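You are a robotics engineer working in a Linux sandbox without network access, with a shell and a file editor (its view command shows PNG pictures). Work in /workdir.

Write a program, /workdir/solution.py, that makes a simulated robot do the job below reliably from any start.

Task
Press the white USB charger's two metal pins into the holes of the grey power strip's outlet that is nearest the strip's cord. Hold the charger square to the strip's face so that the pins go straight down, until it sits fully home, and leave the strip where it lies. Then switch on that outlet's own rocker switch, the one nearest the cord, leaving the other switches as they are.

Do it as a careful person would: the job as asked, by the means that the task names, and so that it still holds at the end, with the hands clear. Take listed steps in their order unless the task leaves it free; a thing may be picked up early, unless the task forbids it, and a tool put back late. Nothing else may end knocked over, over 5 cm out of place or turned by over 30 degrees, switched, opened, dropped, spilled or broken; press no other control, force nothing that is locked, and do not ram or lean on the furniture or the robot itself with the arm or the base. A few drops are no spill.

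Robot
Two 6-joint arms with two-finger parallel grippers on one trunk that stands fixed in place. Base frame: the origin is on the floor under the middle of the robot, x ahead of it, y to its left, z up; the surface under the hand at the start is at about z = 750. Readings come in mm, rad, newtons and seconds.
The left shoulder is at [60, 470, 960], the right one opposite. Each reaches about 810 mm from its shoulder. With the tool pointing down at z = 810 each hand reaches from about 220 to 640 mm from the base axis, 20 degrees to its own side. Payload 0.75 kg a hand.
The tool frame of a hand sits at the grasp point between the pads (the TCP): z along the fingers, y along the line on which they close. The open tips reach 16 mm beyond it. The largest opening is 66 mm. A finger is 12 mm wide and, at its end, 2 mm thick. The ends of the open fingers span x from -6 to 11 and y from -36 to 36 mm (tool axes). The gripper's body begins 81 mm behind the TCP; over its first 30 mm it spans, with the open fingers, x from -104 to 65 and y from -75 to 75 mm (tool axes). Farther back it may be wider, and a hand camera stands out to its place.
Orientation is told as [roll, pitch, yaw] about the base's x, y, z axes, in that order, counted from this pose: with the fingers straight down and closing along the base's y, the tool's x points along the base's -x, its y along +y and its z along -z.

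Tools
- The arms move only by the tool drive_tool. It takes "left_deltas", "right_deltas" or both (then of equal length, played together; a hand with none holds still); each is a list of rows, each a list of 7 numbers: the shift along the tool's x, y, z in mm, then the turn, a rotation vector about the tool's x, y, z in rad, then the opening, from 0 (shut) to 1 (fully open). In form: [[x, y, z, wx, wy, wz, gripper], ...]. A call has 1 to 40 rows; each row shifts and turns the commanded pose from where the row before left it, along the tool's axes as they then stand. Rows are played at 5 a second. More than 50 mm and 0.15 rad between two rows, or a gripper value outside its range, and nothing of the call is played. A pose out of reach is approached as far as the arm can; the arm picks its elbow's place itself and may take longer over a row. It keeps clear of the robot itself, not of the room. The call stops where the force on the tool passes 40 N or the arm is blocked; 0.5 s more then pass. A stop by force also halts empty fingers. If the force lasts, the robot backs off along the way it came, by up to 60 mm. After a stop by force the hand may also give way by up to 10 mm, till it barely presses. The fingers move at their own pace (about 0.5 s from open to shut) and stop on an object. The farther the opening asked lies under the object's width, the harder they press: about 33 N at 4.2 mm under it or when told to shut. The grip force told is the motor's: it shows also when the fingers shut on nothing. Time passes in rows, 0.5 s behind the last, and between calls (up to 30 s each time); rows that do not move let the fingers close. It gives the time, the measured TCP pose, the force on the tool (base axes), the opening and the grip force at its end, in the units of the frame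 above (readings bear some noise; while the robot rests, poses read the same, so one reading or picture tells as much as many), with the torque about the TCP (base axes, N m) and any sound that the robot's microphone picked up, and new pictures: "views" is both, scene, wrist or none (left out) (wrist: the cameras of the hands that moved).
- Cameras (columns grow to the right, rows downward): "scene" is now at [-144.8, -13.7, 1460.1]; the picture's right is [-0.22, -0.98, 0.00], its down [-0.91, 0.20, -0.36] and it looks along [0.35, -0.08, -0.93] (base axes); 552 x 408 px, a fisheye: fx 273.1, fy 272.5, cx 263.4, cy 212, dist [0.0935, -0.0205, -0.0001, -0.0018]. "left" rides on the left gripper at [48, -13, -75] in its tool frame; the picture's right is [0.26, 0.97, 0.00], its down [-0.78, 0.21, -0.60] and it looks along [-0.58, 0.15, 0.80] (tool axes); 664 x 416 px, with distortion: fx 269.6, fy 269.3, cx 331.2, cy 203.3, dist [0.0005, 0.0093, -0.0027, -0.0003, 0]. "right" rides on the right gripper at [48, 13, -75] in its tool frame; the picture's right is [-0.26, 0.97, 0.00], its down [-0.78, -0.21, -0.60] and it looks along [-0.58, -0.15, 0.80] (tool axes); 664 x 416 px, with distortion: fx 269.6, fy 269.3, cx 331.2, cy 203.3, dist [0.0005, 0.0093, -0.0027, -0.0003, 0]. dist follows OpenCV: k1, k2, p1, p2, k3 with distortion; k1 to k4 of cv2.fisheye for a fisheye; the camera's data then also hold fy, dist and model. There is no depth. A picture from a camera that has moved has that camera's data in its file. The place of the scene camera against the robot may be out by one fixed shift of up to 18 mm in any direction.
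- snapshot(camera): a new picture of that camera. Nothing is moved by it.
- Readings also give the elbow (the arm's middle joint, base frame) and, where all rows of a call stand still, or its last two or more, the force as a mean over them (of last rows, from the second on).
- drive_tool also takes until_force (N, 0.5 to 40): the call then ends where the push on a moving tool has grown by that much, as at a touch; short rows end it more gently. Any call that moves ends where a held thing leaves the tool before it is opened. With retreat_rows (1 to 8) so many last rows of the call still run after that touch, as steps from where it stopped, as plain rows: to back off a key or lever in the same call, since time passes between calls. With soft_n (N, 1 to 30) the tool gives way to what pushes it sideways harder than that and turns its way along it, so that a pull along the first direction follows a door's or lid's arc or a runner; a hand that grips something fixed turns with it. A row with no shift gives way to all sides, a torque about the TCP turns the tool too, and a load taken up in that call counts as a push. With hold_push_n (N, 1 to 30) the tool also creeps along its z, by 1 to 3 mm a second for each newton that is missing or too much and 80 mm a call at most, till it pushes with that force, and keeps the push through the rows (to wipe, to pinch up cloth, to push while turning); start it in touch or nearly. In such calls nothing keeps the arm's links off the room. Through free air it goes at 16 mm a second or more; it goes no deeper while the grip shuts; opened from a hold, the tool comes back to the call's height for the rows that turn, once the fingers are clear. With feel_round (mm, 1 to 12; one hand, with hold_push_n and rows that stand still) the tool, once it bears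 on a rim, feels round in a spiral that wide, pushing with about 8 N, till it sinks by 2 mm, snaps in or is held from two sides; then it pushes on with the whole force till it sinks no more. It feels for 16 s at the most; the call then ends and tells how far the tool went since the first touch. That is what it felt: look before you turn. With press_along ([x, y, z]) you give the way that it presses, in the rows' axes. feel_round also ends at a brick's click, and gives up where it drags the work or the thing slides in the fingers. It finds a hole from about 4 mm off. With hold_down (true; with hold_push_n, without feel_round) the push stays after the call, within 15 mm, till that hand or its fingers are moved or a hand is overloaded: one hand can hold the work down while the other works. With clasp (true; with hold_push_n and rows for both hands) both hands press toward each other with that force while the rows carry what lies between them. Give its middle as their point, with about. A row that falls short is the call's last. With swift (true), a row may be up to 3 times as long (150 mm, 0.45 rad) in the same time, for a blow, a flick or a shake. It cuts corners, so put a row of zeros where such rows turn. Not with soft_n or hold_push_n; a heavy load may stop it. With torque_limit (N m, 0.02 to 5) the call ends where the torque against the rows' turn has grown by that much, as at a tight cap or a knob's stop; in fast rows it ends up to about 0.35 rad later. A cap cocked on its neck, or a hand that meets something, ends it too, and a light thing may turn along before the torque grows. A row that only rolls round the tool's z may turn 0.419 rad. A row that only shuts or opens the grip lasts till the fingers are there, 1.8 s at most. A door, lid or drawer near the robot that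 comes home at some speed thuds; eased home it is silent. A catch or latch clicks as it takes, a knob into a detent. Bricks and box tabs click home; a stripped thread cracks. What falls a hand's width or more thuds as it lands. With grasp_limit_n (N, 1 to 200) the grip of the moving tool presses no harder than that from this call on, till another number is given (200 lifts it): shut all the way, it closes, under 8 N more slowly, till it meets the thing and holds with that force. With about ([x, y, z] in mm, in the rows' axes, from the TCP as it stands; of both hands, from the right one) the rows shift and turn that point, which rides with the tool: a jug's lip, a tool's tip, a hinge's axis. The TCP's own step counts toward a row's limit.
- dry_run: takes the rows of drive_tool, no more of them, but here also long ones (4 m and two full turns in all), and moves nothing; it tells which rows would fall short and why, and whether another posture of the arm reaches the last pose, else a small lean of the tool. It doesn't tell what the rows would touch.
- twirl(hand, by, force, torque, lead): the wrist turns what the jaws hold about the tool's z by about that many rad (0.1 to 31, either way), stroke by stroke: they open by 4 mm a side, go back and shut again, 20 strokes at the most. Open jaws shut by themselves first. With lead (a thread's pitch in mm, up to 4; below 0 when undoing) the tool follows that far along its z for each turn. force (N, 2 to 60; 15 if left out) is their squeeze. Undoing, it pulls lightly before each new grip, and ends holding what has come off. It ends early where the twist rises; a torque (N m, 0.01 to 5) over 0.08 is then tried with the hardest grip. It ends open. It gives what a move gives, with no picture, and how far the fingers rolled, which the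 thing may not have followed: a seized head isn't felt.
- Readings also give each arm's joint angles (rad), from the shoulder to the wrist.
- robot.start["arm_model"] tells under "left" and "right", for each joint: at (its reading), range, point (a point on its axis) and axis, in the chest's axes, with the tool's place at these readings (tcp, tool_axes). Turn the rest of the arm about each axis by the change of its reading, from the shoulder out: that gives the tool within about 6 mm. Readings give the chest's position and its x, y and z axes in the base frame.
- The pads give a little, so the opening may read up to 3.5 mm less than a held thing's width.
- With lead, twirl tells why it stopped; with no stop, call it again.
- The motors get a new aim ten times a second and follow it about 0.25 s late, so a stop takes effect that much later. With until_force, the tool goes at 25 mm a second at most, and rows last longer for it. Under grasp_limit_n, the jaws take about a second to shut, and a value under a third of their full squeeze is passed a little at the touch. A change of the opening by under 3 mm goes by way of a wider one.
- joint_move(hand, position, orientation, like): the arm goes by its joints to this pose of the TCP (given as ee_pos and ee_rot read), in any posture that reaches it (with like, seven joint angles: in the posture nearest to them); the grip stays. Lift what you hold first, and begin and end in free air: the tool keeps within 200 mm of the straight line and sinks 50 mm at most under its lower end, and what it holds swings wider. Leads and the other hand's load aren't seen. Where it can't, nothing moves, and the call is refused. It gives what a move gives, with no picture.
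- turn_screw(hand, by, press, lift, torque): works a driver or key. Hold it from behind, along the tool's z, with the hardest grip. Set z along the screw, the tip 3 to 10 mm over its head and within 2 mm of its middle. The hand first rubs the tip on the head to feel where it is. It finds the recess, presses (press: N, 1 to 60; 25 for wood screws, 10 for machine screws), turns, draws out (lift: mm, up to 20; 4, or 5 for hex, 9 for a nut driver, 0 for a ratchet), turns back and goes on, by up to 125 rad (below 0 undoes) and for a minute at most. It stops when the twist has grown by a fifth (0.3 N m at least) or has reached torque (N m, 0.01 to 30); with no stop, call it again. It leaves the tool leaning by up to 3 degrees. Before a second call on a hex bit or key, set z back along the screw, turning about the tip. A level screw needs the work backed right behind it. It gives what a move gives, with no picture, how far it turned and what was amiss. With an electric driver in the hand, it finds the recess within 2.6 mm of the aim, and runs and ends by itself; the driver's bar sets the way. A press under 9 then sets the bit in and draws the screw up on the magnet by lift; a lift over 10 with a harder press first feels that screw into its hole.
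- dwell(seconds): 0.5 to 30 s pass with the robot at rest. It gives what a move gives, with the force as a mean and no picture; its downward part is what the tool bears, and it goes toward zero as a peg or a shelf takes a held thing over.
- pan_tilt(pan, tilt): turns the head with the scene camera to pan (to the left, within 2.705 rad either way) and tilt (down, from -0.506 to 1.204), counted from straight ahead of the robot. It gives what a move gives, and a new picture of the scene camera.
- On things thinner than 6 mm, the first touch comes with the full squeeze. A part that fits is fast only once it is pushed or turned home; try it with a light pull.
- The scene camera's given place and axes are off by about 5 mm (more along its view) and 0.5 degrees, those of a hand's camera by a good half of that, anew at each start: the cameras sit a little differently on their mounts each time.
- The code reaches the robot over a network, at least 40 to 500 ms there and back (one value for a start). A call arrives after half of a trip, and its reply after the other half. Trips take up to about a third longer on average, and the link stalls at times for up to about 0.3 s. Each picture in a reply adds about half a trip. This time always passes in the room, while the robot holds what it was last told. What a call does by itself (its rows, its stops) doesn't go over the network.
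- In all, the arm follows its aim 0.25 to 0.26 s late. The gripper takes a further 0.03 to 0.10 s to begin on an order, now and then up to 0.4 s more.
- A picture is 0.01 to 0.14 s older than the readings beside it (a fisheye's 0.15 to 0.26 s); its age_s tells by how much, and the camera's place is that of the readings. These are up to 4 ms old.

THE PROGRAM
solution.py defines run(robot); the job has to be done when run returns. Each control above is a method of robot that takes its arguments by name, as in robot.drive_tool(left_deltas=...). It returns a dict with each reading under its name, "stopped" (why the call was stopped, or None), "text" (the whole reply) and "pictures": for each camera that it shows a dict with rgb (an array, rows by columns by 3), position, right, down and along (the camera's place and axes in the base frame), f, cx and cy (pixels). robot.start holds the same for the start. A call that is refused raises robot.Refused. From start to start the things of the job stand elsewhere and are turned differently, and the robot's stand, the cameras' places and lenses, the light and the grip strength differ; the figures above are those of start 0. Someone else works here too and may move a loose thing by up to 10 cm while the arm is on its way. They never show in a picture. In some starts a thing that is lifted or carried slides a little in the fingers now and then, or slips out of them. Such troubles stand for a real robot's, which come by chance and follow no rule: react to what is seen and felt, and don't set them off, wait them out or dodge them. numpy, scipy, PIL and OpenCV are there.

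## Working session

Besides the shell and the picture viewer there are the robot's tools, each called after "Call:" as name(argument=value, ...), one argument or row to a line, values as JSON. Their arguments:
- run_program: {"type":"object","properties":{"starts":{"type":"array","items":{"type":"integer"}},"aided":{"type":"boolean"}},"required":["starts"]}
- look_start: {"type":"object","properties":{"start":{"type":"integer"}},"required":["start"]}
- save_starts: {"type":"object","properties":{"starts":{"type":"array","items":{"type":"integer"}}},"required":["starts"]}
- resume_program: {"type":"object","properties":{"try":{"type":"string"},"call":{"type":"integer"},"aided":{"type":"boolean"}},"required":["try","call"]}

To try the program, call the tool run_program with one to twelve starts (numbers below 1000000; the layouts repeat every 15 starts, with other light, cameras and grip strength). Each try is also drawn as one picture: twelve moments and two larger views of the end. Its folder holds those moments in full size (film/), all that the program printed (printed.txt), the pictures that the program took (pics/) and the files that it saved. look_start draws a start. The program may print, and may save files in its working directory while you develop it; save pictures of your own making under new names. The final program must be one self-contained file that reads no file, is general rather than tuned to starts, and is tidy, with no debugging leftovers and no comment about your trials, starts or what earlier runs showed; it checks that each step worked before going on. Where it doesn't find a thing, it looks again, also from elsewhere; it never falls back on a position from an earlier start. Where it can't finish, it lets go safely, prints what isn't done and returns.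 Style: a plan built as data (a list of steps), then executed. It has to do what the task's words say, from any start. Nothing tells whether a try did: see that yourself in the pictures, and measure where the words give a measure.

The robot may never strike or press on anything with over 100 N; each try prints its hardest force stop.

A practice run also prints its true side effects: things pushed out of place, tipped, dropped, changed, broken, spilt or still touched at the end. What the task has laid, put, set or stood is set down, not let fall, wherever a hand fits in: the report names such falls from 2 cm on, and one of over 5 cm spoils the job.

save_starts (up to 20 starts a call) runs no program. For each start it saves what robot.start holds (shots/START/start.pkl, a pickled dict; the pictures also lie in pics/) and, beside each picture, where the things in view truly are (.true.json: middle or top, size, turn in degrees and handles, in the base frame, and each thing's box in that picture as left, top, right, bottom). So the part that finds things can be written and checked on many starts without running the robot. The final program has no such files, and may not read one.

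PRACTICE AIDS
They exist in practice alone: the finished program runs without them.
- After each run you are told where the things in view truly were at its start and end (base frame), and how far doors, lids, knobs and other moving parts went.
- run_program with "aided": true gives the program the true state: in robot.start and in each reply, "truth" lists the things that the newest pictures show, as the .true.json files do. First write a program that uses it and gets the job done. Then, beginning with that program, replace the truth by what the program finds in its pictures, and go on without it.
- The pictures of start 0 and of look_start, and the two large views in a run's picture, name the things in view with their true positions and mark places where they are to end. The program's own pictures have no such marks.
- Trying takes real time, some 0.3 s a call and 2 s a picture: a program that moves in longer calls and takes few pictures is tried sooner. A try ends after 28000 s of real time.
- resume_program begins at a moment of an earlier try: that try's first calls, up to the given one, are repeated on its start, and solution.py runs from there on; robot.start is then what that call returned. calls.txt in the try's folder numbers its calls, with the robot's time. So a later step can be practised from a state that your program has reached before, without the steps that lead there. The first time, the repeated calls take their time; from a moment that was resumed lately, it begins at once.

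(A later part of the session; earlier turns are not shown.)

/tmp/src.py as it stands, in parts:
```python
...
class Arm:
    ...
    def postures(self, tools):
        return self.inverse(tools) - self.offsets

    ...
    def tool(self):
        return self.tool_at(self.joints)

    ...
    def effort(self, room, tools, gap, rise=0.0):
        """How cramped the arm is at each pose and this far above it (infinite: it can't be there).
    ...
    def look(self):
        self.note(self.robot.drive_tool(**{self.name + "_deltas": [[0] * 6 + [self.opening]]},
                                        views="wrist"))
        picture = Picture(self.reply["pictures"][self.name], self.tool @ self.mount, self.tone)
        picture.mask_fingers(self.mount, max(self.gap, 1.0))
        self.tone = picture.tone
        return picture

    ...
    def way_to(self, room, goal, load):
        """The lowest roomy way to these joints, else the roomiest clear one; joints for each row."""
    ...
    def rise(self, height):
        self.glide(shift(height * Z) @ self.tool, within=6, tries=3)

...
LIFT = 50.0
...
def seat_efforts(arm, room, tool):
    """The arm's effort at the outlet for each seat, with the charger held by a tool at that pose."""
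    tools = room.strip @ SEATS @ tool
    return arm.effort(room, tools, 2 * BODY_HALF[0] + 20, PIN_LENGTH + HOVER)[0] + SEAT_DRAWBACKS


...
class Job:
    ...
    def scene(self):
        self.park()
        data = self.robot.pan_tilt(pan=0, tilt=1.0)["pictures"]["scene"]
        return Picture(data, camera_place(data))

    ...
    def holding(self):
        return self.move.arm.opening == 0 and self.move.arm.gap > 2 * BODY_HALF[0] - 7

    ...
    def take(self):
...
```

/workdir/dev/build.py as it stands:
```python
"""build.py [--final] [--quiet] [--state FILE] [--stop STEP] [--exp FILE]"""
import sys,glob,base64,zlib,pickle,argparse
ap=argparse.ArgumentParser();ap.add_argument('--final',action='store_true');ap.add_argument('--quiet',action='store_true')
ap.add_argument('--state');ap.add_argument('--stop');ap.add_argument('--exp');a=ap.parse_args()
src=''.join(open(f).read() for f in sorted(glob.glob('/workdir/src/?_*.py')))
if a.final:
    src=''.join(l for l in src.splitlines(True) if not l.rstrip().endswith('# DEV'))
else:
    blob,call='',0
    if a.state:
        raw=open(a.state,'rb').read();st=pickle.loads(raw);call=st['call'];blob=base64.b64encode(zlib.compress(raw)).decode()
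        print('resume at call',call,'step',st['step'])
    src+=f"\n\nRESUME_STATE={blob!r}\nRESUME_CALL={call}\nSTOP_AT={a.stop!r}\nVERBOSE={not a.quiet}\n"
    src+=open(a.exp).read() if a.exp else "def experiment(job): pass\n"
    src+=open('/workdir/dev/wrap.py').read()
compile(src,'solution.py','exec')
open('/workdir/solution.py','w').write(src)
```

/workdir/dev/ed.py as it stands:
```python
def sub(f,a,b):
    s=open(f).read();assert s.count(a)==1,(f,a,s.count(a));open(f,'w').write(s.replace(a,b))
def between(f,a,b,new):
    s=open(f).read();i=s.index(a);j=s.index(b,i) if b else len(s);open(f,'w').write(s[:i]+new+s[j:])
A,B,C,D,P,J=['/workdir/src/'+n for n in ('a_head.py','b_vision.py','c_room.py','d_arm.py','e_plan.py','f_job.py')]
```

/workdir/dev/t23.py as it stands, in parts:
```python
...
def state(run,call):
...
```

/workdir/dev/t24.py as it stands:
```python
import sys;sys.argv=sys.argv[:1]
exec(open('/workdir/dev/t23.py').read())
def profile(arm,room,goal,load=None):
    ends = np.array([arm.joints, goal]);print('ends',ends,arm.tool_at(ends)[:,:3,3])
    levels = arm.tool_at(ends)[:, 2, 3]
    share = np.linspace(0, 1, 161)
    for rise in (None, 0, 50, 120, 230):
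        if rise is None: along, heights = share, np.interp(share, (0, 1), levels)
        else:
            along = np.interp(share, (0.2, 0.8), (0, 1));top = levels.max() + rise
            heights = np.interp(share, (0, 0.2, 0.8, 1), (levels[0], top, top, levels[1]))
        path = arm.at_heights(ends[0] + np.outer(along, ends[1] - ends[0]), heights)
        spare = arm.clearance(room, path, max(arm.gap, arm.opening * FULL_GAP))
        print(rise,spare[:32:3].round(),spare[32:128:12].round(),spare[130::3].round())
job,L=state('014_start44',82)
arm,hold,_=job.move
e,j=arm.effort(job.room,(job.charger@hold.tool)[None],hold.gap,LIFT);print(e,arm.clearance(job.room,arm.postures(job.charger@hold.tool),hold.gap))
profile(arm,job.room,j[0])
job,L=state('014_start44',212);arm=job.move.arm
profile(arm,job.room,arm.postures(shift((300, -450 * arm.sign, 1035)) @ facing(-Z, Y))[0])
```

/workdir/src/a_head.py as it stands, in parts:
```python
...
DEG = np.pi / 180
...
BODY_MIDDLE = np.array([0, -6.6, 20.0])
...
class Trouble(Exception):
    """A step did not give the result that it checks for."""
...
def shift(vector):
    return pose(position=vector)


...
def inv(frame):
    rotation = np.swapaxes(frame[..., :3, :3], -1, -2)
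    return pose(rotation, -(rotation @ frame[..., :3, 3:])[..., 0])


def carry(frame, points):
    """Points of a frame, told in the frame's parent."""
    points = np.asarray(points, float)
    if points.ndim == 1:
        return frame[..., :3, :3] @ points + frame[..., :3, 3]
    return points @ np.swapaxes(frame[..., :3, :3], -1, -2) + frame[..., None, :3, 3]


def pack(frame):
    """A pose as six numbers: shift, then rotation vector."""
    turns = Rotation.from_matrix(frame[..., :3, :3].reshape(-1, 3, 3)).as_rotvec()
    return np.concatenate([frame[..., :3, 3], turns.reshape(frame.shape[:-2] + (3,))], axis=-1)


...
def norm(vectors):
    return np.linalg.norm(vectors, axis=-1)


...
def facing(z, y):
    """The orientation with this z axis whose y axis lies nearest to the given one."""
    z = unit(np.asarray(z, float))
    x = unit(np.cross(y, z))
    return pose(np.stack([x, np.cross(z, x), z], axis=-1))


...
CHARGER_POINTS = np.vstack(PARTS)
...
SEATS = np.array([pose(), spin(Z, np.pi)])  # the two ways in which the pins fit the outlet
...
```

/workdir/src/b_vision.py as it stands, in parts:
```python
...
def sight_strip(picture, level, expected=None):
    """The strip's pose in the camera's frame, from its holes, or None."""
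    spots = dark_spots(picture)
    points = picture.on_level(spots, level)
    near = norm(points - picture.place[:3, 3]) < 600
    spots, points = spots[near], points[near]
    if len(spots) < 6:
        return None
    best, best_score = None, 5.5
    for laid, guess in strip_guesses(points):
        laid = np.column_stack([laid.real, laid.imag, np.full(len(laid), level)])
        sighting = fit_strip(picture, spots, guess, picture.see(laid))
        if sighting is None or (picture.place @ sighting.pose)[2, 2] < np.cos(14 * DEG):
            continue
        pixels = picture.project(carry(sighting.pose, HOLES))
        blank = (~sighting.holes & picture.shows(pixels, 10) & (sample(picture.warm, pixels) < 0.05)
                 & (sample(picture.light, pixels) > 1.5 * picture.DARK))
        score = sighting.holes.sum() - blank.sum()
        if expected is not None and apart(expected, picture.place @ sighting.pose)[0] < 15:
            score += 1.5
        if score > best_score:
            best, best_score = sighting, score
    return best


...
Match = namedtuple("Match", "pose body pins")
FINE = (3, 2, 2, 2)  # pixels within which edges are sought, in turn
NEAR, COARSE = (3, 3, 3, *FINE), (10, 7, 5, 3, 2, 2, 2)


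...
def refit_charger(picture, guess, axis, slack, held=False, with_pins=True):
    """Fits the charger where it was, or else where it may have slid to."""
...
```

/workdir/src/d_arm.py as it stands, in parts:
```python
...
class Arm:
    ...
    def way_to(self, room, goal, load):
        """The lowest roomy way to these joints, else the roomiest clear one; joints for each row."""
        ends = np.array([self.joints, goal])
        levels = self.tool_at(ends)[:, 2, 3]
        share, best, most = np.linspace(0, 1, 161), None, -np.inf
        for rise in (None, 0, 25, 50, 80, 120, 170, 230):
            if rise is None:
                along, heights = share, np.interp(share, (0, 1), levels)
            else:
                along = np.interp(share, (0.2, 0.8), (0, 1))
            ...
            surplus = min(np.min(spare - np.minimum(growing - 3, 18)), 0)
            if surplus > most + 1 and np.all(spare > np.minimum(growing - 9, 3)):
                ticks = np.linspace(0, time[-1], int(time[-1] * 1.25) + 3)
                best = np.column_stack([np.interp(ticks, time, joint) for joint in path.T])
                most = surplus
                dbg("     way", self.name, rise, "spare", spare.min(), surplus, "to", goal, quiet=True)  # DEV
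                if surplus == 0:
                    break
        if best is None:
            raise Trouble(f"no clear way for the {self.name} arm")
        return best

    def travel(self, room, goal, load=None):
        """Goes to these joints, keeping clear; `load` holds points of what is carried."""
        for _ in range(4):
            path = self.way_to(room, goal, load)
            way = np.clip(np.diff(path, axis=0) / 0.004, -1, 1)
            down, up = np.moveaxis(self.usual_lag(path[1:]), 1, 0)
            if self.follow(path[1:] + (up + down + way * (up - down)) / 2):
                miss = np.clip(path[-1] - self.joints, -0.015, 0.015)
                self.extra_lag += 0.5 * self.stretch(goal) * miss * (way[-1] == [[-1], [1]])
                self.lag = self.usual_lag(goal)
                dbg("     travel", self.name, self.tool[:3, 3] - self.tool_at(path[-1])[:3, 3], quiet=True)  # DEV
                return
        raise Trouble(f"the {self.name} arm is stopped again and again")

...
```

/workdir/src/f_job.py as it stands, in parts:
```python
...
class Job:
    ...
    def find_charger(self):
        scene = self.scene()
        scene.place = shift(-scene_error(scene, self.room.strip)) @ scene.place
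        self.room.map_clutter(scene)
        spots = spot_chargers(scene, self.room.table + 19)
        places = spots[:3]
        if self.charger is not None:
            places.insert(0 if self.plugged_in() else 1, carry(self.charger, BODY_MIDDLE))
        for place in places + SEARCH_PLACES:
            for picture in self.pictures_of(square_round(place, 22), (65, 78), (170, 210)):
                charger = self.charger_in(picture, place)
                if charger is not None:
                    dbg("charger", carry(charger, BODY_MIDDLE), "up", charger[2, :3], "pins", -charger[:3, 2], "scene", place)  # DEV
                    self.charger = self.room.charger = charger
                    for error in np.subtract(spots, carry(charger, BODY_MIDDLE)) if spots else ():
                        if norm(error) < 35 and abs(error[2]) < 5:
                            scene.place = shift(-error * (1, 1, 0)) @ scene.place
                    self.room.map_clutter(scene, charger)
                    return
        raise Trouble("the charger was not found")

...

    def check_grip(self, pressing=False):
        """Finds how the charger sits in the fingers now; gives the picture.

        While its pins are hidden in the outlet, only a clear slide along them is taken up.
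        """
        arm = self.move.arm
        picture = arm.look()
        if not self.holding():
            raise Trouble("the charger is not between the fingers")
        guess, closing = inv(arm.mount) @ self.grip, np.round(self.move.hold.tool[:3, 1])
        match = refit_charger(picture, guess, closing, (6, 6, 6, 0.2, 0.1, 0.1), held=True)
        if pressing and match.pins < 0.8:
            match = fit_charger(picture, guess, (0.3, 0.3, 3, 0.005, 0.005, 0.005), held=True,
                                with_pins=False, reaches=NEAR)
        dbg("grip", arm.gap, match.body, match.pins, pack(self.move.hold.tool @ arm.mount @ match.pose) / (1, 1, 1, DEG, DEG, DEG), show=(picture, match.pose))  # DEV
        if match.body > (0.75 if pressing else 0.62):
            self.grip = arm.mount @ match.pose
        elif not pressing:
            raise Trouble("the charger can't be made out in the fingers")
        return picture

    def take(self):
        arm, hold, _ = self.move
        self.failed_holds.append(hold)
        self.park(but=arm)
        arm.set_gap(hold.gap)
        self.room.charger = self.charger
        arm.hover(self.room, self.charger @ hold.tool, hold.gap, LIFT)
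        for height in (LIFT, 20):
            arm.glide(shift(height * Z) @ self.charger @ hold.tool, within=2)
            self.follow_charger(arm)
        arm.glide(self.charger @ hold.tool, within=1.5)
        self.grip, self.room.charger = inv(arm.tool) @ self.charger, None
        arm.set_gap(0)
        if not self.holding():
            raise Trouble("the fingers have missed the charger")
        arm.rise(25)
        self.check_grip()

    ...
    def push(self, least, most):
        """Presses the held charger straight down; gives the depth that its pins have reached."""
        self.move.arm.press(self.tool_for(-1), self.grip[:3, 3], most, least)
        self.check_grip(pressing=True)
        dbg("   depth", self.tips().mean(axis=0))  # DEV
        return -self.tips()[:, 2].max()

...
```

```bash
cd /workdir; python3 - <<'E'
exec(open('dev/ed.py').read())
between(J,'    def check_grip(','    def take(','''    def sight_grip(self):
        """A picture, and the match for the charger in the fingers (told in the tool frame)."""
        arm = self.move.arm
        picture = arm.look()
        if not self.holding():
            raise Trouble("the charger is not between the fingers")
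        guess, closing = inv(arm.mount) @ self.grip, np.round(self.move.hold.tool[:3, 1])
        match = refit_charger(picture, guess, closing, (6, 6, 6, 0.2, 0.1, 0.1), held=True)
        dbg("grip", arm.gap, match.body, match.pins, pack(self.move.hold.tool @ arm.mount @ match.pose) / (1, 1, 1, DEG, DEG, DEG), show=(picture, match.pose))  # DEV
        return picture, match._replace(pose=arm.mount @ match.pose)

    def check_grip(self):
        """Notes how the charger sits in the fingers now; gives the picture."""
        picture, match = self.sight_grip()
        if match.body < 0.62:
            raise Trouble("the charger can't be made out in the fingers")
        self.grip = match.pose
        return picture

''')
sub(J,'''        self.check_grip(pressing=True)
''','''        _, match = self.sight_grip()
        if match.body > 0.7:  # once the pins are hidden, only a slide along them is sure
            slide = carry(inv(self.grip) @ match.pose, BODY_MIDDLE) - BODY_MIDDLE
            self.grip = match.pose if match.pins > 0.8 else self.grip @ shift(slide * Z)
''')
sub(B,'''FINE = (3, 2, 2, 2)  # pixels within which edges are sought, in turn
NEAR, COARSE = (3, 3, 3, *FINE), (10, 7, 5, 3, 2, 2, 2)
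''','''FINE = (3, 2, 2, 2)  # pixels within which edges are sought, in turn
COARSE = (10, 7, 5, *FINE)
''')
sub(J,'''                    for error in np.subtract(spots, carry(charger, BODY_MIDDLE)) if spots else ():
                        if norm(error) < 35 and abs(error[2]) < 5:
                            scene.place = shift(-error * (1, 1, 0)) @ scene.place
''','''                    errors = [spot - carry(charger, BODY_MIDDLE) for spot in spots]
                    if errors and norm(errors).min() < 30:
                        scene.place = shift(-min(errors, key=norm)) @ scene.place
''')
E
grep -n NEAR src/*.py; python3 dev/t24.py >/dev/null; cat > dev/t28.py <<'E'
import sys;sys.argv=sys.argv[:1]
exec(open('/workdir/dev/t23.py').read())
def dbg(*a,**k): print(*a)
job,L=state('014_start44',82)
arm,hold,_=job.move
e,j=arm.effort(job.room,(job.charger@hold.tool)[None],hold.gap,LIFT)
print(len(arm.way_to(job.room,j[0],None)))
job,L=state('014_start44',199);arm,hold,_=job.move
print(seat_efforts(arm,job.room,hold.tool))
e,j=arm.effort(job.room,(job.room.strip@SEATS[1]@hold.tool)[None],arm.gap,38)
print(len(arm.way_to(job.room,j[0],carry(job.grip, CHARGER_POINTS[::10]))))
job,L=state('014_start44',212);arm=job.move.arm
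print(len(arm.way_to(job.room,arm.postures(shift((300, -450 * arm.sign, 1035)) @ facing(-Z, Y))[0],None)))
E
python3 dev/t28.py
```

```text
     way right 25 spare 8.192389205490798 -9.807610794509202 to [0.71 0.67 1.53 0.92 0.64 1.61]
     way right 50 spare 15.390606951626353 -2.609393048373647 to [0.71 0.67 1.53 0.92 0.64 1.61]
32
[ inf 9.83]
     way right 25 spare 7.253066447018746 -10.746933552981254 to [ 0.91  0.84  1.29  1.06  1.23 -2.05]
     way right 50 spare 11.390606951626353 -6.609393048373647 to [ 0.91  0.84  1.29  1.06  1.23 -2.05]
53
     way right 0 spare 11.390606951626353 -3.772971943545702 to [ 0.08 -0.39  2.05  0.02  1.46  0.06]
33
```

```bash
cd /workdir; python3 - <<'E'
exec(open('dev/ed.py').read())
sub(D,'''        if best is None:
            raise Trouble(f"no clear way for the {self.name} arm")
        return best
''','''        return best
''')
sub(D,'''"""The lowest roomy way to these joints, else the roomiest clear one; joints for each row."""''','''"""Joints for each row of the lowest roomy way, else of the roomiest clear one, or None."""''')
sub(D,'''            path = self.way_to(room, goal, load)
''','''            path = self.way_to(room, goal, load)
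            if path is None:
                dbg("STOPPED no way")  # DEV
                self.rise(30)
                continue
''')
sub(D,"arm is stopped again and again","arm finds no clear way")
E
python3 dev/build.py --quiet
```

```text
(no output)
```

Call:
run_program(
  starts=[44,32,36,38,39,41,42,43],
  aided=true,
)

```text
start 44: the program ran to its end; ended at 398 s after 162 calls; force stops 0; side effects: none; picture: runs/015_start44/film.png
truly, at the start (base frame, mm): USB charger middle [535.0, -41.0, 769.0], turned -38.0 degrees; power strip middle [315.0, 94.0, 766.0], turned 142.0 degrees; first outlet switch middle [386.0, 156.0, 784.0], turned to 11.0 degrees (shut -11.0, open 11.0); blue marker pen middle [547.0, -188.0, 822.0], turned -57.0 degrees; second outlet switch middle [360.0, 123.0, 784.0], turned to 11.0 degrees (shut -11.0, open 11.0); sticky label middle [419.0, -213.0, 752.0], turned -59.0 degrees; backing paper middle [419.0, -213.0, 750.0], turned -59.0 degrees; third outlet switch middle [333.0, 88.0, 784.0], turned to -11.0 degrees (shut -11.0, open 11.0); mesh pen holder middle [520.0, -216.0, 796.0], turned -86.0 degrees; blue marker cap middle [547.0, -204.0, 768.0], turned -57.0 degrees; mix label middle [535.0, 320.0, 750.0], turned -78.0 degrees; backing paper middle [535.0, 320.0, 750.0], turned -78.0 degrees; pillow biscuit middle [390.0, -434.0, 767.0], turned 23.0 degrees; pillow biscuit middle [359.0, -429.0, 755.0], turned -69.0 degrees; tart label middle [585.0, 335.0, 750.0], turned -98.0 degrees; backing paper middle [585.0, 335.0, 750.0], turned -98.0 degrees
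truly, at the end (base frame, mm): USB charger middle [245.0, 48.0, 796.0], turned -38.0 degrees; power strip middle [315.0, 94.0, 766.0], turned 142.0 degrees; fifth outlet switch middle [281.0, 21.0, 784.0], turned to 11.0 degrees (shut -11.0, open 11.0); pillow biscuit middle [384.0, -456.0, 765.0], turned 32.0 degrees; pillow biscuit middle [390.0, -434.0, 767.0], turned 23.0 degrees; pillow biscuit middle [359.0, -429.0, 755.0], turned -69.0 degrees; pillow biscuit middle [377.0, -435.0, 755.0], turned 16.0 degrees; pillow biscuit middle [382.0, -450.0, 755.0], turned 27.0 degrees; chocolate tart middle [410.0, -482.0, 766.0], turned -33.0 degrees; pillow biscuit middle [384.0, -467.0, 755.0], turned -3.0 degrees; chocolate tart middle [404.0, -432.0, 756.0], turned -72.0 degrees; pillow biscuit middle [404.0, -460.0, 755.0], turned 20.0 degrees; pillow biscuit middle [399.0, -486.0, 755.0], turned -68.0 degrees; pillow biscuit middle [394.0, -506.0, 755.0], turned -102.0 degrees; pillow biscuit middle [421.0, -455.0, 755.0], turned -2.0 degrees; pillow biscuit middle [434.0, -470.0, 755.0], turned -60.0 degrees
truly, parts that move: first outlet switch turns from -11 (shut) to 11 (open) degrees: 11 at the start, 11 to 11 on the way, 11 at the end; second outlet switch turns from -11 (shut) to 11 (open) degrees: 11 at the start, 11 to 11 on the way, 11 at the end; third outlet switch turns from -11 (shut) to 11 (open) degrees: -11 at the start, -11 to -11 on the way, -11 at the end; fifth outlet switch turns from -11 (shut) to 11 (open) degrees: -11 at the start, -11 to 11 on the way, 11 at the end; sealer outlet switch turns from -11 (shut) to 11 (open) degrees: 11 at the start, 11 to 11 on the way, 11 at the end; sealer arm turns from 0 (shut) to 70 (open) degrees: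 -0 at the start, -0 to -0 on the way, -0 at the end; kitchen scale tare button slides from 0 (shut) to 2 (open) mm: -0 at the start, -0 to -0 on the way, -0 at the end
calls 162 cpu 34

start 32: the program ran to its end; ended at 340 s after 148 calls; force stops 0; side effects: none; picture: runs/015_start32/film.png
truly, at the start (base frame, mm): USB charger middle [377.0, -33.0, 769.0], turned 38.0 degrees; power strip middle [460.0, 79.0, 766.0], turned 69.0 degrees; fifth outlet switch middle [380.0, 91.0, 784.0], turned to -11.0 degrees (shut -11.0, open 11.0); blue marker pen middle [547.0, -188.0, 822.0], turned -57.0 degrees; sticky label middle [419.0, -213.0, 752.0], turned -59.0 degrees; backing paper middle [419.0, -213.0, 750.0], turned -59.0 degrees; mesh pen holder middle [520.0, -216.0, 796.0], turned -86.0 degrees; sealer outlet switch middle [420.0, 75.0, 784.0], turned to 11.0 degrees (shut -11.0, open 11.0); third outlet switch middle [460.0, 60.0, 784.0], turned to -11.0 degrees (shut -11.0, open 11.0); blue marker cap middle [547.0, -204.0, 768.0], turned -57.0 degrees; pillow biscuit middle [359.0, -429.0, 755.0], turned -69.0 degrees; pillow biscuit middle [390.0, -434.0, 767.0], turned 23.0 degrees; pillow biscuit middle [377.0, -435.0, 755.0], turned 16.0 degrees; chocolate tart middle [404.0, -432.0, 756.0], turned -72.0 degrees; pillow biscuit middle [384.0, -456.0, 765.0], turned 32.0 degrees; pillow biscuit middle [382.0, -450.0, 755.0], turned 27.0 degrees
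truly, at the end (base frame, mm): USB charger middle [390.0, 118.0, 797.0], turned 69.0 degrees; power strip middle [460.0, 79.0, 766.0], turned 69.0 degrees; fifth outlet switch middle [380.0, 90.0, 784.0], turned to 11.0 degrees (shut -11.0, open 11.0); pillow biscuit middle [384.0, -456.0, 765.0], turned 32.0 degrees; pillow biscuit middle [390.0, -434.0, 767.0], turned 23.0 degrees; pillow biscuit middle [359.0, -429.0, 755.0], turned -69.0 degrees; pillow biscuit middle [377.0, -435.0, 755.0], turned 16.0 degrees; pillow biscuit middle [382.0, -450.0, 755.0], turned 27.0 degrees; pillow biscuit middle [384.0, -467.0, 755.0], turned -3.0 degrees; chocolate tart middle [410.0, -482.0, 766.0], turned -33.0 degrees; pillow biscuit middle [399.0, -486.0, 755.0], turned -68.0 degrees; chocolate tart middle [404.0, -432.0, 756.0], turned -72.0 degrees; pillow biscuit middle [404.0, -460.0, 755.0], turned 20.0 degrees; pillow biscuit middle [394.0, -506.0, 755.0], turned -102.0 degrees; pillow biscuit middle [422.0, -455.0, 755.0], turned -2.0 degrees; pillow biscuit middle [434.0, -470.0, 755.0], turned -60.0 degrees
truly, parts that move: fifth outlet switch turns from -11 (shut) to 11 (open) degrees: -11 at the start, -11 to 11 on the way, 11 at the end; sealer outlet switch turns from -11 (shut) to 11 (open) degrees: 11 at the start, 11 to 11 on the way, 11 at the end; third outlet switch turns from -11 (shut) to 11 (open) degrees: -11 at the start, -11 to -11 on the way, -11 at the end; second outlet switch turns from -11 (shut) to 11 (open) degrees: 11 at the start, 11 to 11 on the way, 11 at the end; first outlet switch turns from -11 (shut) to 11 (open) degrees: 11 at the start, 11 to 11 on the way, 11 at the end
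calls 148 cpu 32

start 36: the program ran to its end; ended at 373 s after 151 calls; force stops 0; side effects: none; picture: runs/015_start36/film.png
truly, at the start (base frame, mm): USB charger middle [328.0, -20.0, 769.0], turned -119.0 degrees; power strip middle [352.0, 202.0, 766.0], turned 37.0 degrees; first outlet switch middle [393.0, 116.0, 784.0], turned to 11.0 degrees (shut -11.0, open 11.0); second outlet switch middle [367.0, 151.0, 784.0], turned to 11.0 degrees (shut -11.0, open 11.0); third outlet switch middle [342.0, 186.0, 784.0], turned to -11.0 degrees (shut -11.0, open 11.0); sealer outlet switch middle [316.0, 220.0, 784.0], turned to 11.0 degrees (shut -11.0, open 11.0); sticky label middle [419.0, -163.0, 752.0], turned -59.0 degrees; blue marker pen middle [547.0, -138.0, 822.0], turned -57.0 degrees; mesh pen holder middle [520.0, -166.0, 796.0], turned -86.0 degrees; blue marker cap middle [547.0, -154.0, 768.0], turned -57.0 degrees; mix label middle [535.0, 370.0, 750.0], turned -78.0 degrees; backing paper middle [535.0, 370.0, 750.0], turned -78.0 degrees; tongs middle [550.0, 576.0, 765.0], turned -84.0 degrees; tart label middle [585.0, 385.0, 750.0], turned -98.0 degrees; backing paper middle [585.0, 385.0, 750.0], turned -98.0 degrees
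truly, at the end (base frame, mm): USB charger middle [314.0, 272.0, 796.0], turned 36.0 degrees; power strip middle [352.0, 202.0, 766.0], turned 37.0 degrees; fifth outlet switch middle [290.0, 254.0, 784.0], turned to 11.0 degrees (shut -11.0, open 11.0); pillow biscuit middle [384.0, -406.0, 765.0], turned 32.0 degrees; pillow biscuit middle [390.0, -384.0, 767.0], turned 23.0 degrees; chocolate tart middle [410.0, -432.0, 766.0], turned -33.0 degrees; pillow biscuit middle [384.0, -417.0, 755.0], turned -3.0 degrees; pillow biscuit middle [359.0, -379.0, 755.0], turned -69.0 degrees; pillow biscuit middle [382.0, -400.0, 755.0], turned 27.0 degrees; pillow biscuit middle [394.0, -456.0, 755.0], turned -102.0 degrees; pillow biscuit middle [377.0, -385.0, 755.0], turned 16.0 degrees; pillow biscuit middle [399.0, -436.0, 755.0], turned -68.0 degrees; pillow biscuit middle [404.0, -410.0, 755.0], turned 20.0 degrees; chocolate tart middle [404.0, -382.0, 756.0], turned -72.0 degrees; pillow biscuit middle [422.0, -405.0, 755.0], turned -2.0 degrees; pillow biscuit middle [434.0, -420.0, 755.0], turned -60.0 degrees
truly, parts that move: first outlet switch turns from -11 (shut) to 11 (open) degrees: 11 at the start, 11 to 11 on the way, 11 at the end; second outlet switch turns from -11 (shut) to 11 (open) degrees: 11 at the start, 11 to 11 on the way, 11 at the end; third outlet switch turns from -11 (shut) to 11 (open) degrees: -11 at the start, -11 to -11 on the way, -11 at the end; sealer outlet switch turns from -11 (shut) to 11 (open) degrees: 11 at the start, 11 to 11 on the way, 11 at the end; fifth outlet switch turns from -11 (shut) to 11 (open) degrees: -11 at the start, -11 to 11 on the way, 11 at the end; sealer arm turns from 0 (shut) to 70 (open) degrees: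 -0 at the start, -0 to -0 on the way, -0 at the end; kitchen scale tare button slides from 0 (shut) to 2 (open) mm: -0 at the start, -0 to -0 on the way, -0 at the end
calls 151 cpu 31

start 38: the program ran to its end; ended at 378 s after 156 calls; force stops 0; side effects: none; picture: runs/015_start38/film.png
truly, at the start (base frame, mm): USB charger middle [346.0, -149.0, 769.0], turned -169.0 degrees; power strip middle [389.0, 135.0, 766.0], turned 119.0 degrees; fifth outlet switch middle [328.0, 81.0, 784.0], turned to -11.0 degrees (shut -11.0, open 11.0); sealer outlet switch middle [366.0, 102.0, 784.0], turned to 11.0 degrees (shut -11.0, open 11.0); third outlet switch middle [403.0, 122.0, 784.0], turned to -11.0 degrees (shut -11.0, open 11.0); second outlet switch middle [441.0, 143.0, 784.0], turned to 11.0 degrees (shut -11.0, open 11.0); first outlet switch middle [479.0, 163.0, 784.0], turned to 11.0 degrees (shut -11.0, open 11.0); blue marker pen middle [547.0, -238.0, 822.0], turned -57.0 degrees; sticky label middle [419.0, -263.0, 752.0], turned -59.0 degrees; backing paper middle [419.0, -263.0, 750.0], turned -59.0 degrees; mesh pen holder middle [520.0, -266.0, 796.0], turned -86.0 degrees; mix label middle [535.0, 270.0, 750.0], turned -78.0 degrees; backing paper middle [535.0, 270.0, 750.0], turned -78.0 degrees; tart label middle [585.0, 285.0, 750.0], turned -98.0 degrees; backing paper middle [585.0, 285.0, 750.0], turned -98.0 degrees
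truly, at the end (base frame, mm): USB charger middle [314.0, 107.0, 796.0], turned 119.0 degrees; power strip middle [389.0, 134.0, 766.0], turned 119.0 degrees; fifth outlet switch middle [328.0, 81.0, 784.0], turned to 11.0 degrees (shut -11.0, open 11.0); pillow biscuit middle [390.0, -484.0, 767.0], turned 23.0 degrees; pillow biscuit middle [359.0, -479.0, 755.0], turned -69.0 degrees; pillow biscuit middle [384.0, -506.0, 765.0], turned 32.0 degrees; pillow biscuit middle [377.0, -485.0, 755.0], turned 16.0 degrees; pillow biscuit middle [382.0, -500.0, 755.0], turned 27.0 degrees; pillow biscuit middle [384.0, -517.0, 755.0], turned -3.0 degrees; chocolate tart middle [403.0, -482.0, 756.0], turned -72.0 degrees; chocolate tart middle [410.0, -532.0, 766.0], turned -33.0 degrees; pillow biscuit middle [404.0, -510.0, 755.0], turned 20.0 degrees; pillow biscuit middle [399.0, -536.0, 755.0], turned -68.0 degrees; pillow biscuit middle [421.0, -505.0, 755.0], turned -2.0 degrees; pillow biscuit middle [393.0, -556.0, 755.0], turned -102.0 degrees; pillow biscuit middle [437.0, -496.0, 755.0], turned -52.0 degrees
truly, parts that move: fifth outlet switch turns from -11 (shut) to 11 (open) degrees: -11 at the start, -11 to 11 on the way, 11 at the end; sealer outlet switch turns from -11 (shut) to 11 (open) degrees: 11 at the start, 11 to 11 on the way, 11 at the end; third outlet switch turns from -11 (shut) to 11 (open) degrees: -11 at the start, -11 to -11 on the way, -11 at the end; second outlet switch turns from -11 (shut) to 11 (open) degrees: 11 at the start, 11 to 11 on the way, 11 at the end; first outlet switch turns from -11 (shut) to 11 (open) degrees: 11 at the start, 11 to 11 on the way, 11 at the end; kitchen scale tare button slides from 0 (shut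) to 2 (open) mm: -0 at the start, -0 to -0 on the way, -0 at the end
calls 156 cpu 31

start 39: the program ran to its end; ended at 649 s after 264 calls; force stops 0; side effects: none; picture: runs/015_start39/film.png
truly, at the start (base frame, mm): USB charger middle [606.0, -91.0, 769.0], turned 64.0 degrees; power strip middle [426.0, 35.0, 766.0], turned 106.0 degrees; fifth outlet switch middle [355.0, -5.0, 784.0], turned to -11.0 degrees (shut -11.0, open 11.0); sealer outlet switch middle [397.0, 8.0, 784.0], turned to 11.0 degrees (shut -11.0, open 11.0); third outlet switch middle [438.0, 20.0, 784.0], turned to -11.0 degrees (shut -11.0, open 11.0); second outlet switch middle [479.0, 32.0, 784.0], turned to 11.0 degrees (shut -11.0, open 11.0); first outlet switch middle [521.0, 44.0, 784.0], turned to 11.0 degrees (shut -11.0, open 11.0); sticky label middle [469.0, -263.0, 752.0], turned -59.0 degrees; backing paper middle [469.0, -263.0, 750.0], turned -59.0 degrees; blue marker pen middle [597.0, -238.0, 822.0], turned -57.0 degrees; mesh pen holder middle [570.0, -266.0, 796.0], turned -86.0 degrees; blue marker cap middle [597.0, -254.0, 768.0], turned -57.0 degrees; mix label middle [585.0, 270.0, 750.0], turned -78.0 degrees; backing paper middle [585.0, 270.0, 750.0], turned -78.0 degrees; pillow biscuit middle [409.0, -479.0, 755.0], turned -69.0 degrees; pillow biscuit middle [440.0, -484.0, 767.0], turned 23.0 degrees
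truly, at the end (base frame, mm): USB charger middle [341.0, 25.0, 797.0], turned 107.0 degrees; power strip middle [420.0, 36.0, 766.0], turned 107.0 degrees; fifth outlet switch middle [350.0, -4.0, 784.0], turned to 11.0 degrees (shut -11.0, open 11.0); pillow biscuit middle [409.0, -479.0, 755.0], turned -69.0 degrees; chocolate tart middle [453.0, -482.0, 756.0], turned -72.0 degrees; chocolate tart middle [460.0, -532.0, 766.0], turned -33.0 degrees; biscuit bag middle [507.0, -499.0, 755.0]; sticky label middle [469.0, -263.0, 752.0], turned -59.0 degrees; backing paper middle [469.0, -263.0, 750.0], turned -59.0 degrees; tongs middle [600.0, 475.0, 765.0], turned -84.0 degrees; mesh pen holder middle [570.0, -266.0, 796.0], turned -86.0 degrees; blue marker pen middle [597.0, -238.0, 822.0], turned -57.0 degrees; mix label middle [585.0, 270.0, 750.0], turned -78.0 degrees; backing paper middle [585.0, 270.0, 750.0], turned -78.0 degrees; blue marker cap middle [597.0, -254.0, 768.0], turned -57.0 degrees
truly, parts that move: fifth outlet switch turns from -11 (shut) to 11 (open) degrees: -11 at the start, -11 to 11 on the way, 11 at the end; sealer outlet switch turns from -11 (shut) to 11 (open) degrees: 11 at the start, 11 to 11 on the way, 11 at the end; third outlet switch turns from -11 (shut) to 11 (open) degrees: -11 at the start, -11 to -11 on the way, -11 at the end; second outlet switch turns from -11 (shut) to 11 (open) degrees: 11 at the start, 11 to 11 on the way, 11 at the end; first outlet switch turns from -11 (shut) to 11 (open) degrees: 11 at the start, 11 to 11 on the way, 11 at the end; kitchen scale tare button slides from 0 (shut) to 2 (open) mm: -0 at the start, -0 to -0 on the way, -0 at the end
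lay the charger handy: the right arm fell short: stopped in row 2 (right hand): the held thing left the tool; the commanded pose is now the measured one
bring it to the outlet: the left arm fell short: stopped in row 1 (left hand): the held thing left the tool; the commanded pose is now the measured one
calls 264 cpu 80

start 41: the program ran to its end; ended at 563 s after 241 calls; force stops 0; side effects: none; picture: runs/015_start41/film.png
truly, at the start (base frame, mm): USB charger middle [359.0, -135.0, 769.0], turned 178.0 degrees; power strip middle [522.0, -51.0, 766.0], turned 85.0 degrees; fifth outlet switch middle [441.0, -62.0, 784.0], turned to -11.0 degrees (shut -11.0, open 11.0); sticky label middle [469.0, -263.0, 752.0], turned -59.0 degrees; backing paper middle [469.0, -263.0, 750.0], turned -59.0 degrees; blue marker pen middle [597.0, -238.0, 822.0], turned -57.0 degrees; mesh pen holder middle [570.0, -266.0, 796.0], turned -86.0 degrees; blue marker cap middle [597.0, -254.0, 768.0], turned -57.0 degrees; mix label middle [585.0, 270.0, 750.0], turned -78.0 degrees; backing paper middle [585.0, 270.0, 750.0], turned -78.0 degrees; pillow biscuit middle [409.0, -479.0, 755.0], turned -69.0 degrees; pillow biscuit middle [440.0, -484.0, 767.0], turned 23.0 degrees; pillow biscuit middle [427.0, -485.0, 755.0], turned 16.0 degrees; chocolate tart middle [453.0, -482.0, 756.0], turned -72.0 degrees; pillow biscuit middle [434.0, -506.0, 765.0], turned 32.0 degrees; pillow biscuit middle [432.0, -500.0, 755.0], turned 27.0 degrees
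truly, at the end (base frame, mm): USB charger middle [443.0, -33.0, 796.0], turned 85.0 degrees; power strip middle [521.0, -51.0, 766.0], turned 85.0 degrees; pillow biscuit middle [409.0, -479.0, 755.0], turned -69.0 degrees; pillow biscuit middle [440.0, -484.0, 767.0], turned 23.0 degrees; pillow biscuit middle [434.0, -506.0, 765.0], turned 32.0 degrees; pillow biscuit middle [427.0, -485.0, 755.0], turned 16.0 degrees; pillow biscuit middle [432.0, -500.0, 755.0], turned 27.0 degrees; pillow biscuit middle [434.0, -517.0, 755.0], turned -3.0 degrees; chocolate tart middle [453.0, -482.0, 756.0], turned -72.0 degrees; chocolate tart middle [460.0, -532.0, 766.0], turned -33.0 degrees; pillow biscuit middle [454.0, -510.0, 755.0], turned 20.0 degrees; pillow biscuit middle [449.0, -536.0, 755.0], turned -68.0 degrees; pillow biscuit middle [443.0, -556.0, 755.0], turned -102.0 degrees; pillow biscuit middle [471.0, -505.0, 755.0], turned -2.0 degrees; pillow biscuit middle [487.0, -496.0, 755.0], turned -52.0 degrees; pillow biscuit middle [484.0, -520.0, 755.0], turned -60.0 degrees
truly, parts that move: fifth outlet switch turns from -11 (shut) to 11 (open) degrees: -11 at the start, -11 to 11 on the way, 11 at the end; sealer outlet switch turns from -11 (shut) to 11 (open) degrees: 11 at the start, 11 to 11 on the way, 11 at the end; third outlet switch turns from -11 (shut) to 11 (open) degrees: -11 at the start, -11 to -11 on the way, -11 at the end; second outlet switch turns from -11 (shut) to 11 (open) degrees: 11 at the start, 11 to 11 on the way, 11 at the end; first outlet switch turns from -11 (shut) to 11 (open) degrees: 11 at the start, 11 to 11 on the way, 11 at the end
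steer the pins over the holes: the charger has slid too far in the fingers
steer the pins over the holes: the charger has slid too far in the fingers
calls 241 cpu 67

start 42: the program ran to its end; ended at 386 s after 156 calls; force stops 0; side effects: none; picture: runs/015_start42/film.png
truly, at the start (base frame, mm): USB charger middle [498.0, -59.0, 769.0], turned 9.0 degrees; power strip middle [416.0, 96.0, 766.0], turned 86.0 degrees; fifth outlet switch middle [335.0, 83.0, 784.0], turned to -11.0 degrees (shut -11.0, open 11.0); sealer outlet switch middle [379.0, 80.0, 784.0], turned to 11.0 degrees (shut -11.0, open 11.0); third outlet switch middle [421.0, 77.0, 784.0], turned to -11.0 degrees (shut -11.0, open 11.0); second outlet switch middle [465.0, 74.0, 784.0], turned to 11.0 degrees (shut -11.0, open 11.0); blue marker pen middle [547.0, -238.0, 822.0], turned -57.0 degrees; first outlet switch middle [507.0, 72.0, 784.0], turned to 11.0 degrees (shut -11.0, open 11.0); sticky label middle [419.0, -263.0, 752.0], turned -59.0 degrees; backing paper middle [419.0, -263.0, 750.0], turned -59.0 degrees; mesh pen holder middle [520.0, -266.0, 796.0], turned -86.0 degrees; blue marker cap middle [547.0, -254.0, 768.0], turned -57.0 degrees; mix label middle [535.0, 270.0, 750.0], turned -78.0 degrees; backing paper middle [535.0, 270.0, 750.0], turned -78.0 degrees; tart label middle [585.0, 285.0, 750.0], turned -98.0 degrees; backing paper middle [585.0, 285.0, 750.0], turned -98.0 degrees
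truly, at the end (base frame, mm): USB charger middle [338.0, 113.0, 797.0], turned 86.0 degrees; power strip middle [416.0, 96.0, 766.0], turned 86.0 degrees; fifth outlet switch middle [336.0, 83.0, 784.0], turned to 11.0 degrees (shut -11.0, open 11.0); pillow biscuit middle [390.0, -484.0, 767.0], turned 23.0 degrees; pillow biscuit middle [359.0, -479.0, 755.0], turned -69.0 degrees; pillow biscuit middle [384.0, -506.0, 765.0], turned 32.0 degrees; pillow biscuit middle [377.0, -485.0, 755.0], turned 16.0 degrees; pillow biscuit middle [382.0, -500.0, 755.0], turned 27.0 degrees; chocolate tart middle [403.0, -482.0, 756.0], turned -72.0 degrees; pillow biscuit middle [384.0, -517.0, 755.0], turned -3.0 degrees; chocolate tart middle [410.0, -532.0, 766.0], turned -33.0 degrees; pillow biscuit middle [404.0, -510.0, 755.0], turned 20.0 degrees; pillow biscuit middle [399.0, -536.0, 755.0], turned -68.0 degrees; pillow biscuit middle [421.0, -505.0, 755.0], turned -2.0 degrees; pillow biscuit middle [393.0, -556.0, 755.0], turned -102.0 degrees; pillow biscuit middle [437.0, -496.0, 755.0], turned -52.0 degrees
truly, parts that move: fifth outlet switch turns from -11 (shut) to 11 (open) degrees: -11 at the start, -11 to 11 on the way, 11 at the end; sealer outlet switch turns from -11 (shut) to 11 (open) degrees: 11 at the start, 11 to 11 on the way, 11 at the end; third outlet switch turns from -11 (shut) to 11 (open) degrees: -11 at the start, -11 to -11 on the way, -11 at the end; second outlet switch turns from -11 (shut) to 11 (open) degrees: 11 at the start, 11 to 11 on the way, 11 at the end; first outlet switch turns from -11 (shut) to 11 (open) degrees: 11 at the start, 11 to 11 on the way, 11 at the end; kitchen scale tare button slides from 0 (shut) to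 2 (open) mm: -0 at the start, -0 to -0 on the way, -0 at the end; sealer arm turns from 0 (shut) to 70 (open) degrees: -0 at the start, -0 to -0 on the way, -0 at the end
calls 156 cpu 28

start 43: the program ran to its end; ended at 274 s after 130 calls; force stops 0; side effects: none; picture: runs/015_start43/film.png
truly, at the start (base frame, mm): USB charger middle [345.0, 8.0, 769.0], turned 112.0 degrees; power strip middle [498.0, 135.0, 766.0], turned 62.0 degrees; fifth outlet switch middle [419.0, 156.0, 784.0], turned to -11.0 degrees (shut -11.0, open 11.0); blue marker pen middle [547.0, -188.0, 822.0], turned -57.0 degrees; sealer outlet switch middle [458.0, 135.0, 784.0], turned to 11.0 degrees (shut -11.0, open 11.0); sticky label middle [419.0, -213.0, 752.0], turned -59.0 degrees; backing paper middle [419.0, -213.0, 750.0], turned -59.0 degrees; mesh pen holder middle [520.0, -216.0, 796.0], turned -86.0 degrees; mix label middle [535.0, 320.0, 750.0], turned -78.0 degrees; backing paper middle [535.0, 320.0, 750.0], turned -78.0 degrees; tart label middle [585.0, 335.0, 750.0], turned -98.0 degrees; backing paper middle [585.0, 335.0, 750.0], turned -98.0 degrees; pillow biscuit middle [390.0, -434.0, 767.0], turned 23.0 degrees; pillow biscuit middle [359.0, -429.0, 755.0], turned -69.0 degrees; chocolate tart middle [404.0, -432.0, 756.0], turned -72.0 degrees; pillow biscuit middle [377.0, -435.0, 755.0], turned 16.0 degrees
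truly, at the end (base frame, mm): USB charger middle [434.0, 181.0, 797.0], turned 63.0 degrees; power strip middle [498.0, 134.0, 766.0], turned 62.0 degrees; fifth outlet switch middle [420.0, 155.0, 784.0], turned to 11.0 degrees (shut -11.0, open 11.0); pillow biscuit middle [384.0, -456.0, 765.0], turned 32.0 degrees; pillow biscuit middle [390.0, -434.0, 767.0], turned 23.0 degrees; pillow biscuit middle [359.0, -429.0, 755.0], turned -69.0 degrees; pillow biscuit middle [377.0, -435.0, 755.0], turned 16.0 degrees; pillow biscuit middle [382.0, -450.0, 755.0], turned 27.0 degrees; chocolate tart middle [410.0, -482.0, 766.0], turned -33.0 degrees; pillow biscuit middle [384.0, -467.0, 755.0], turned -3.0 degrees; chocolate tart middle [404.0, -432.0, 756.0], turned -72.0 degrees; pillow biscuit middle [404.0, -460.0, 755.0], turned 20.0 degrees; pillow biscuit middle [399.0, -486.0, 755.0], turned -68.0 degrees; pillow biscuit middle [394.0, -506.0, 755.0], turned -102.0 degrees; pillow biscuit middle [421.0, -455.0, 755.0], turned -2.0 degrees; pillow biscuit middle [434.0, -470.0, 755.0], turned -60.0 degrees
truly, parts that move: fifth outlet switch turns from -11 (shut) to 11 (open) degrees: -11 at the start, -11 to 11 on the way, 11 at the end; sealer outlet switch turns from -11 (shut) to 11 (open) degrees: 11 at the start, 11 to 11 on the way, 11 at the end; third outlet switch turns from -11 (shut) to 11 (open) degrees: -11 at the start, -11 to -11 on the way, -11 at the end; second outlet switch turns from -11 (shut) to 11 (open) degrees: 11 at the start, 11 to 11 on the way, 11 at the end; first outlet switch turns from -11 (shut) to 11 (open) degrees: 11 at the start, 11 to 11 on the way, 11 at the end; kitchen scale tare button slides from 0 (shut)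 to 2 (open) mm: -0 at the start, -0 to -0 on the way, -0 at the end
calls 130 cpu 19
```

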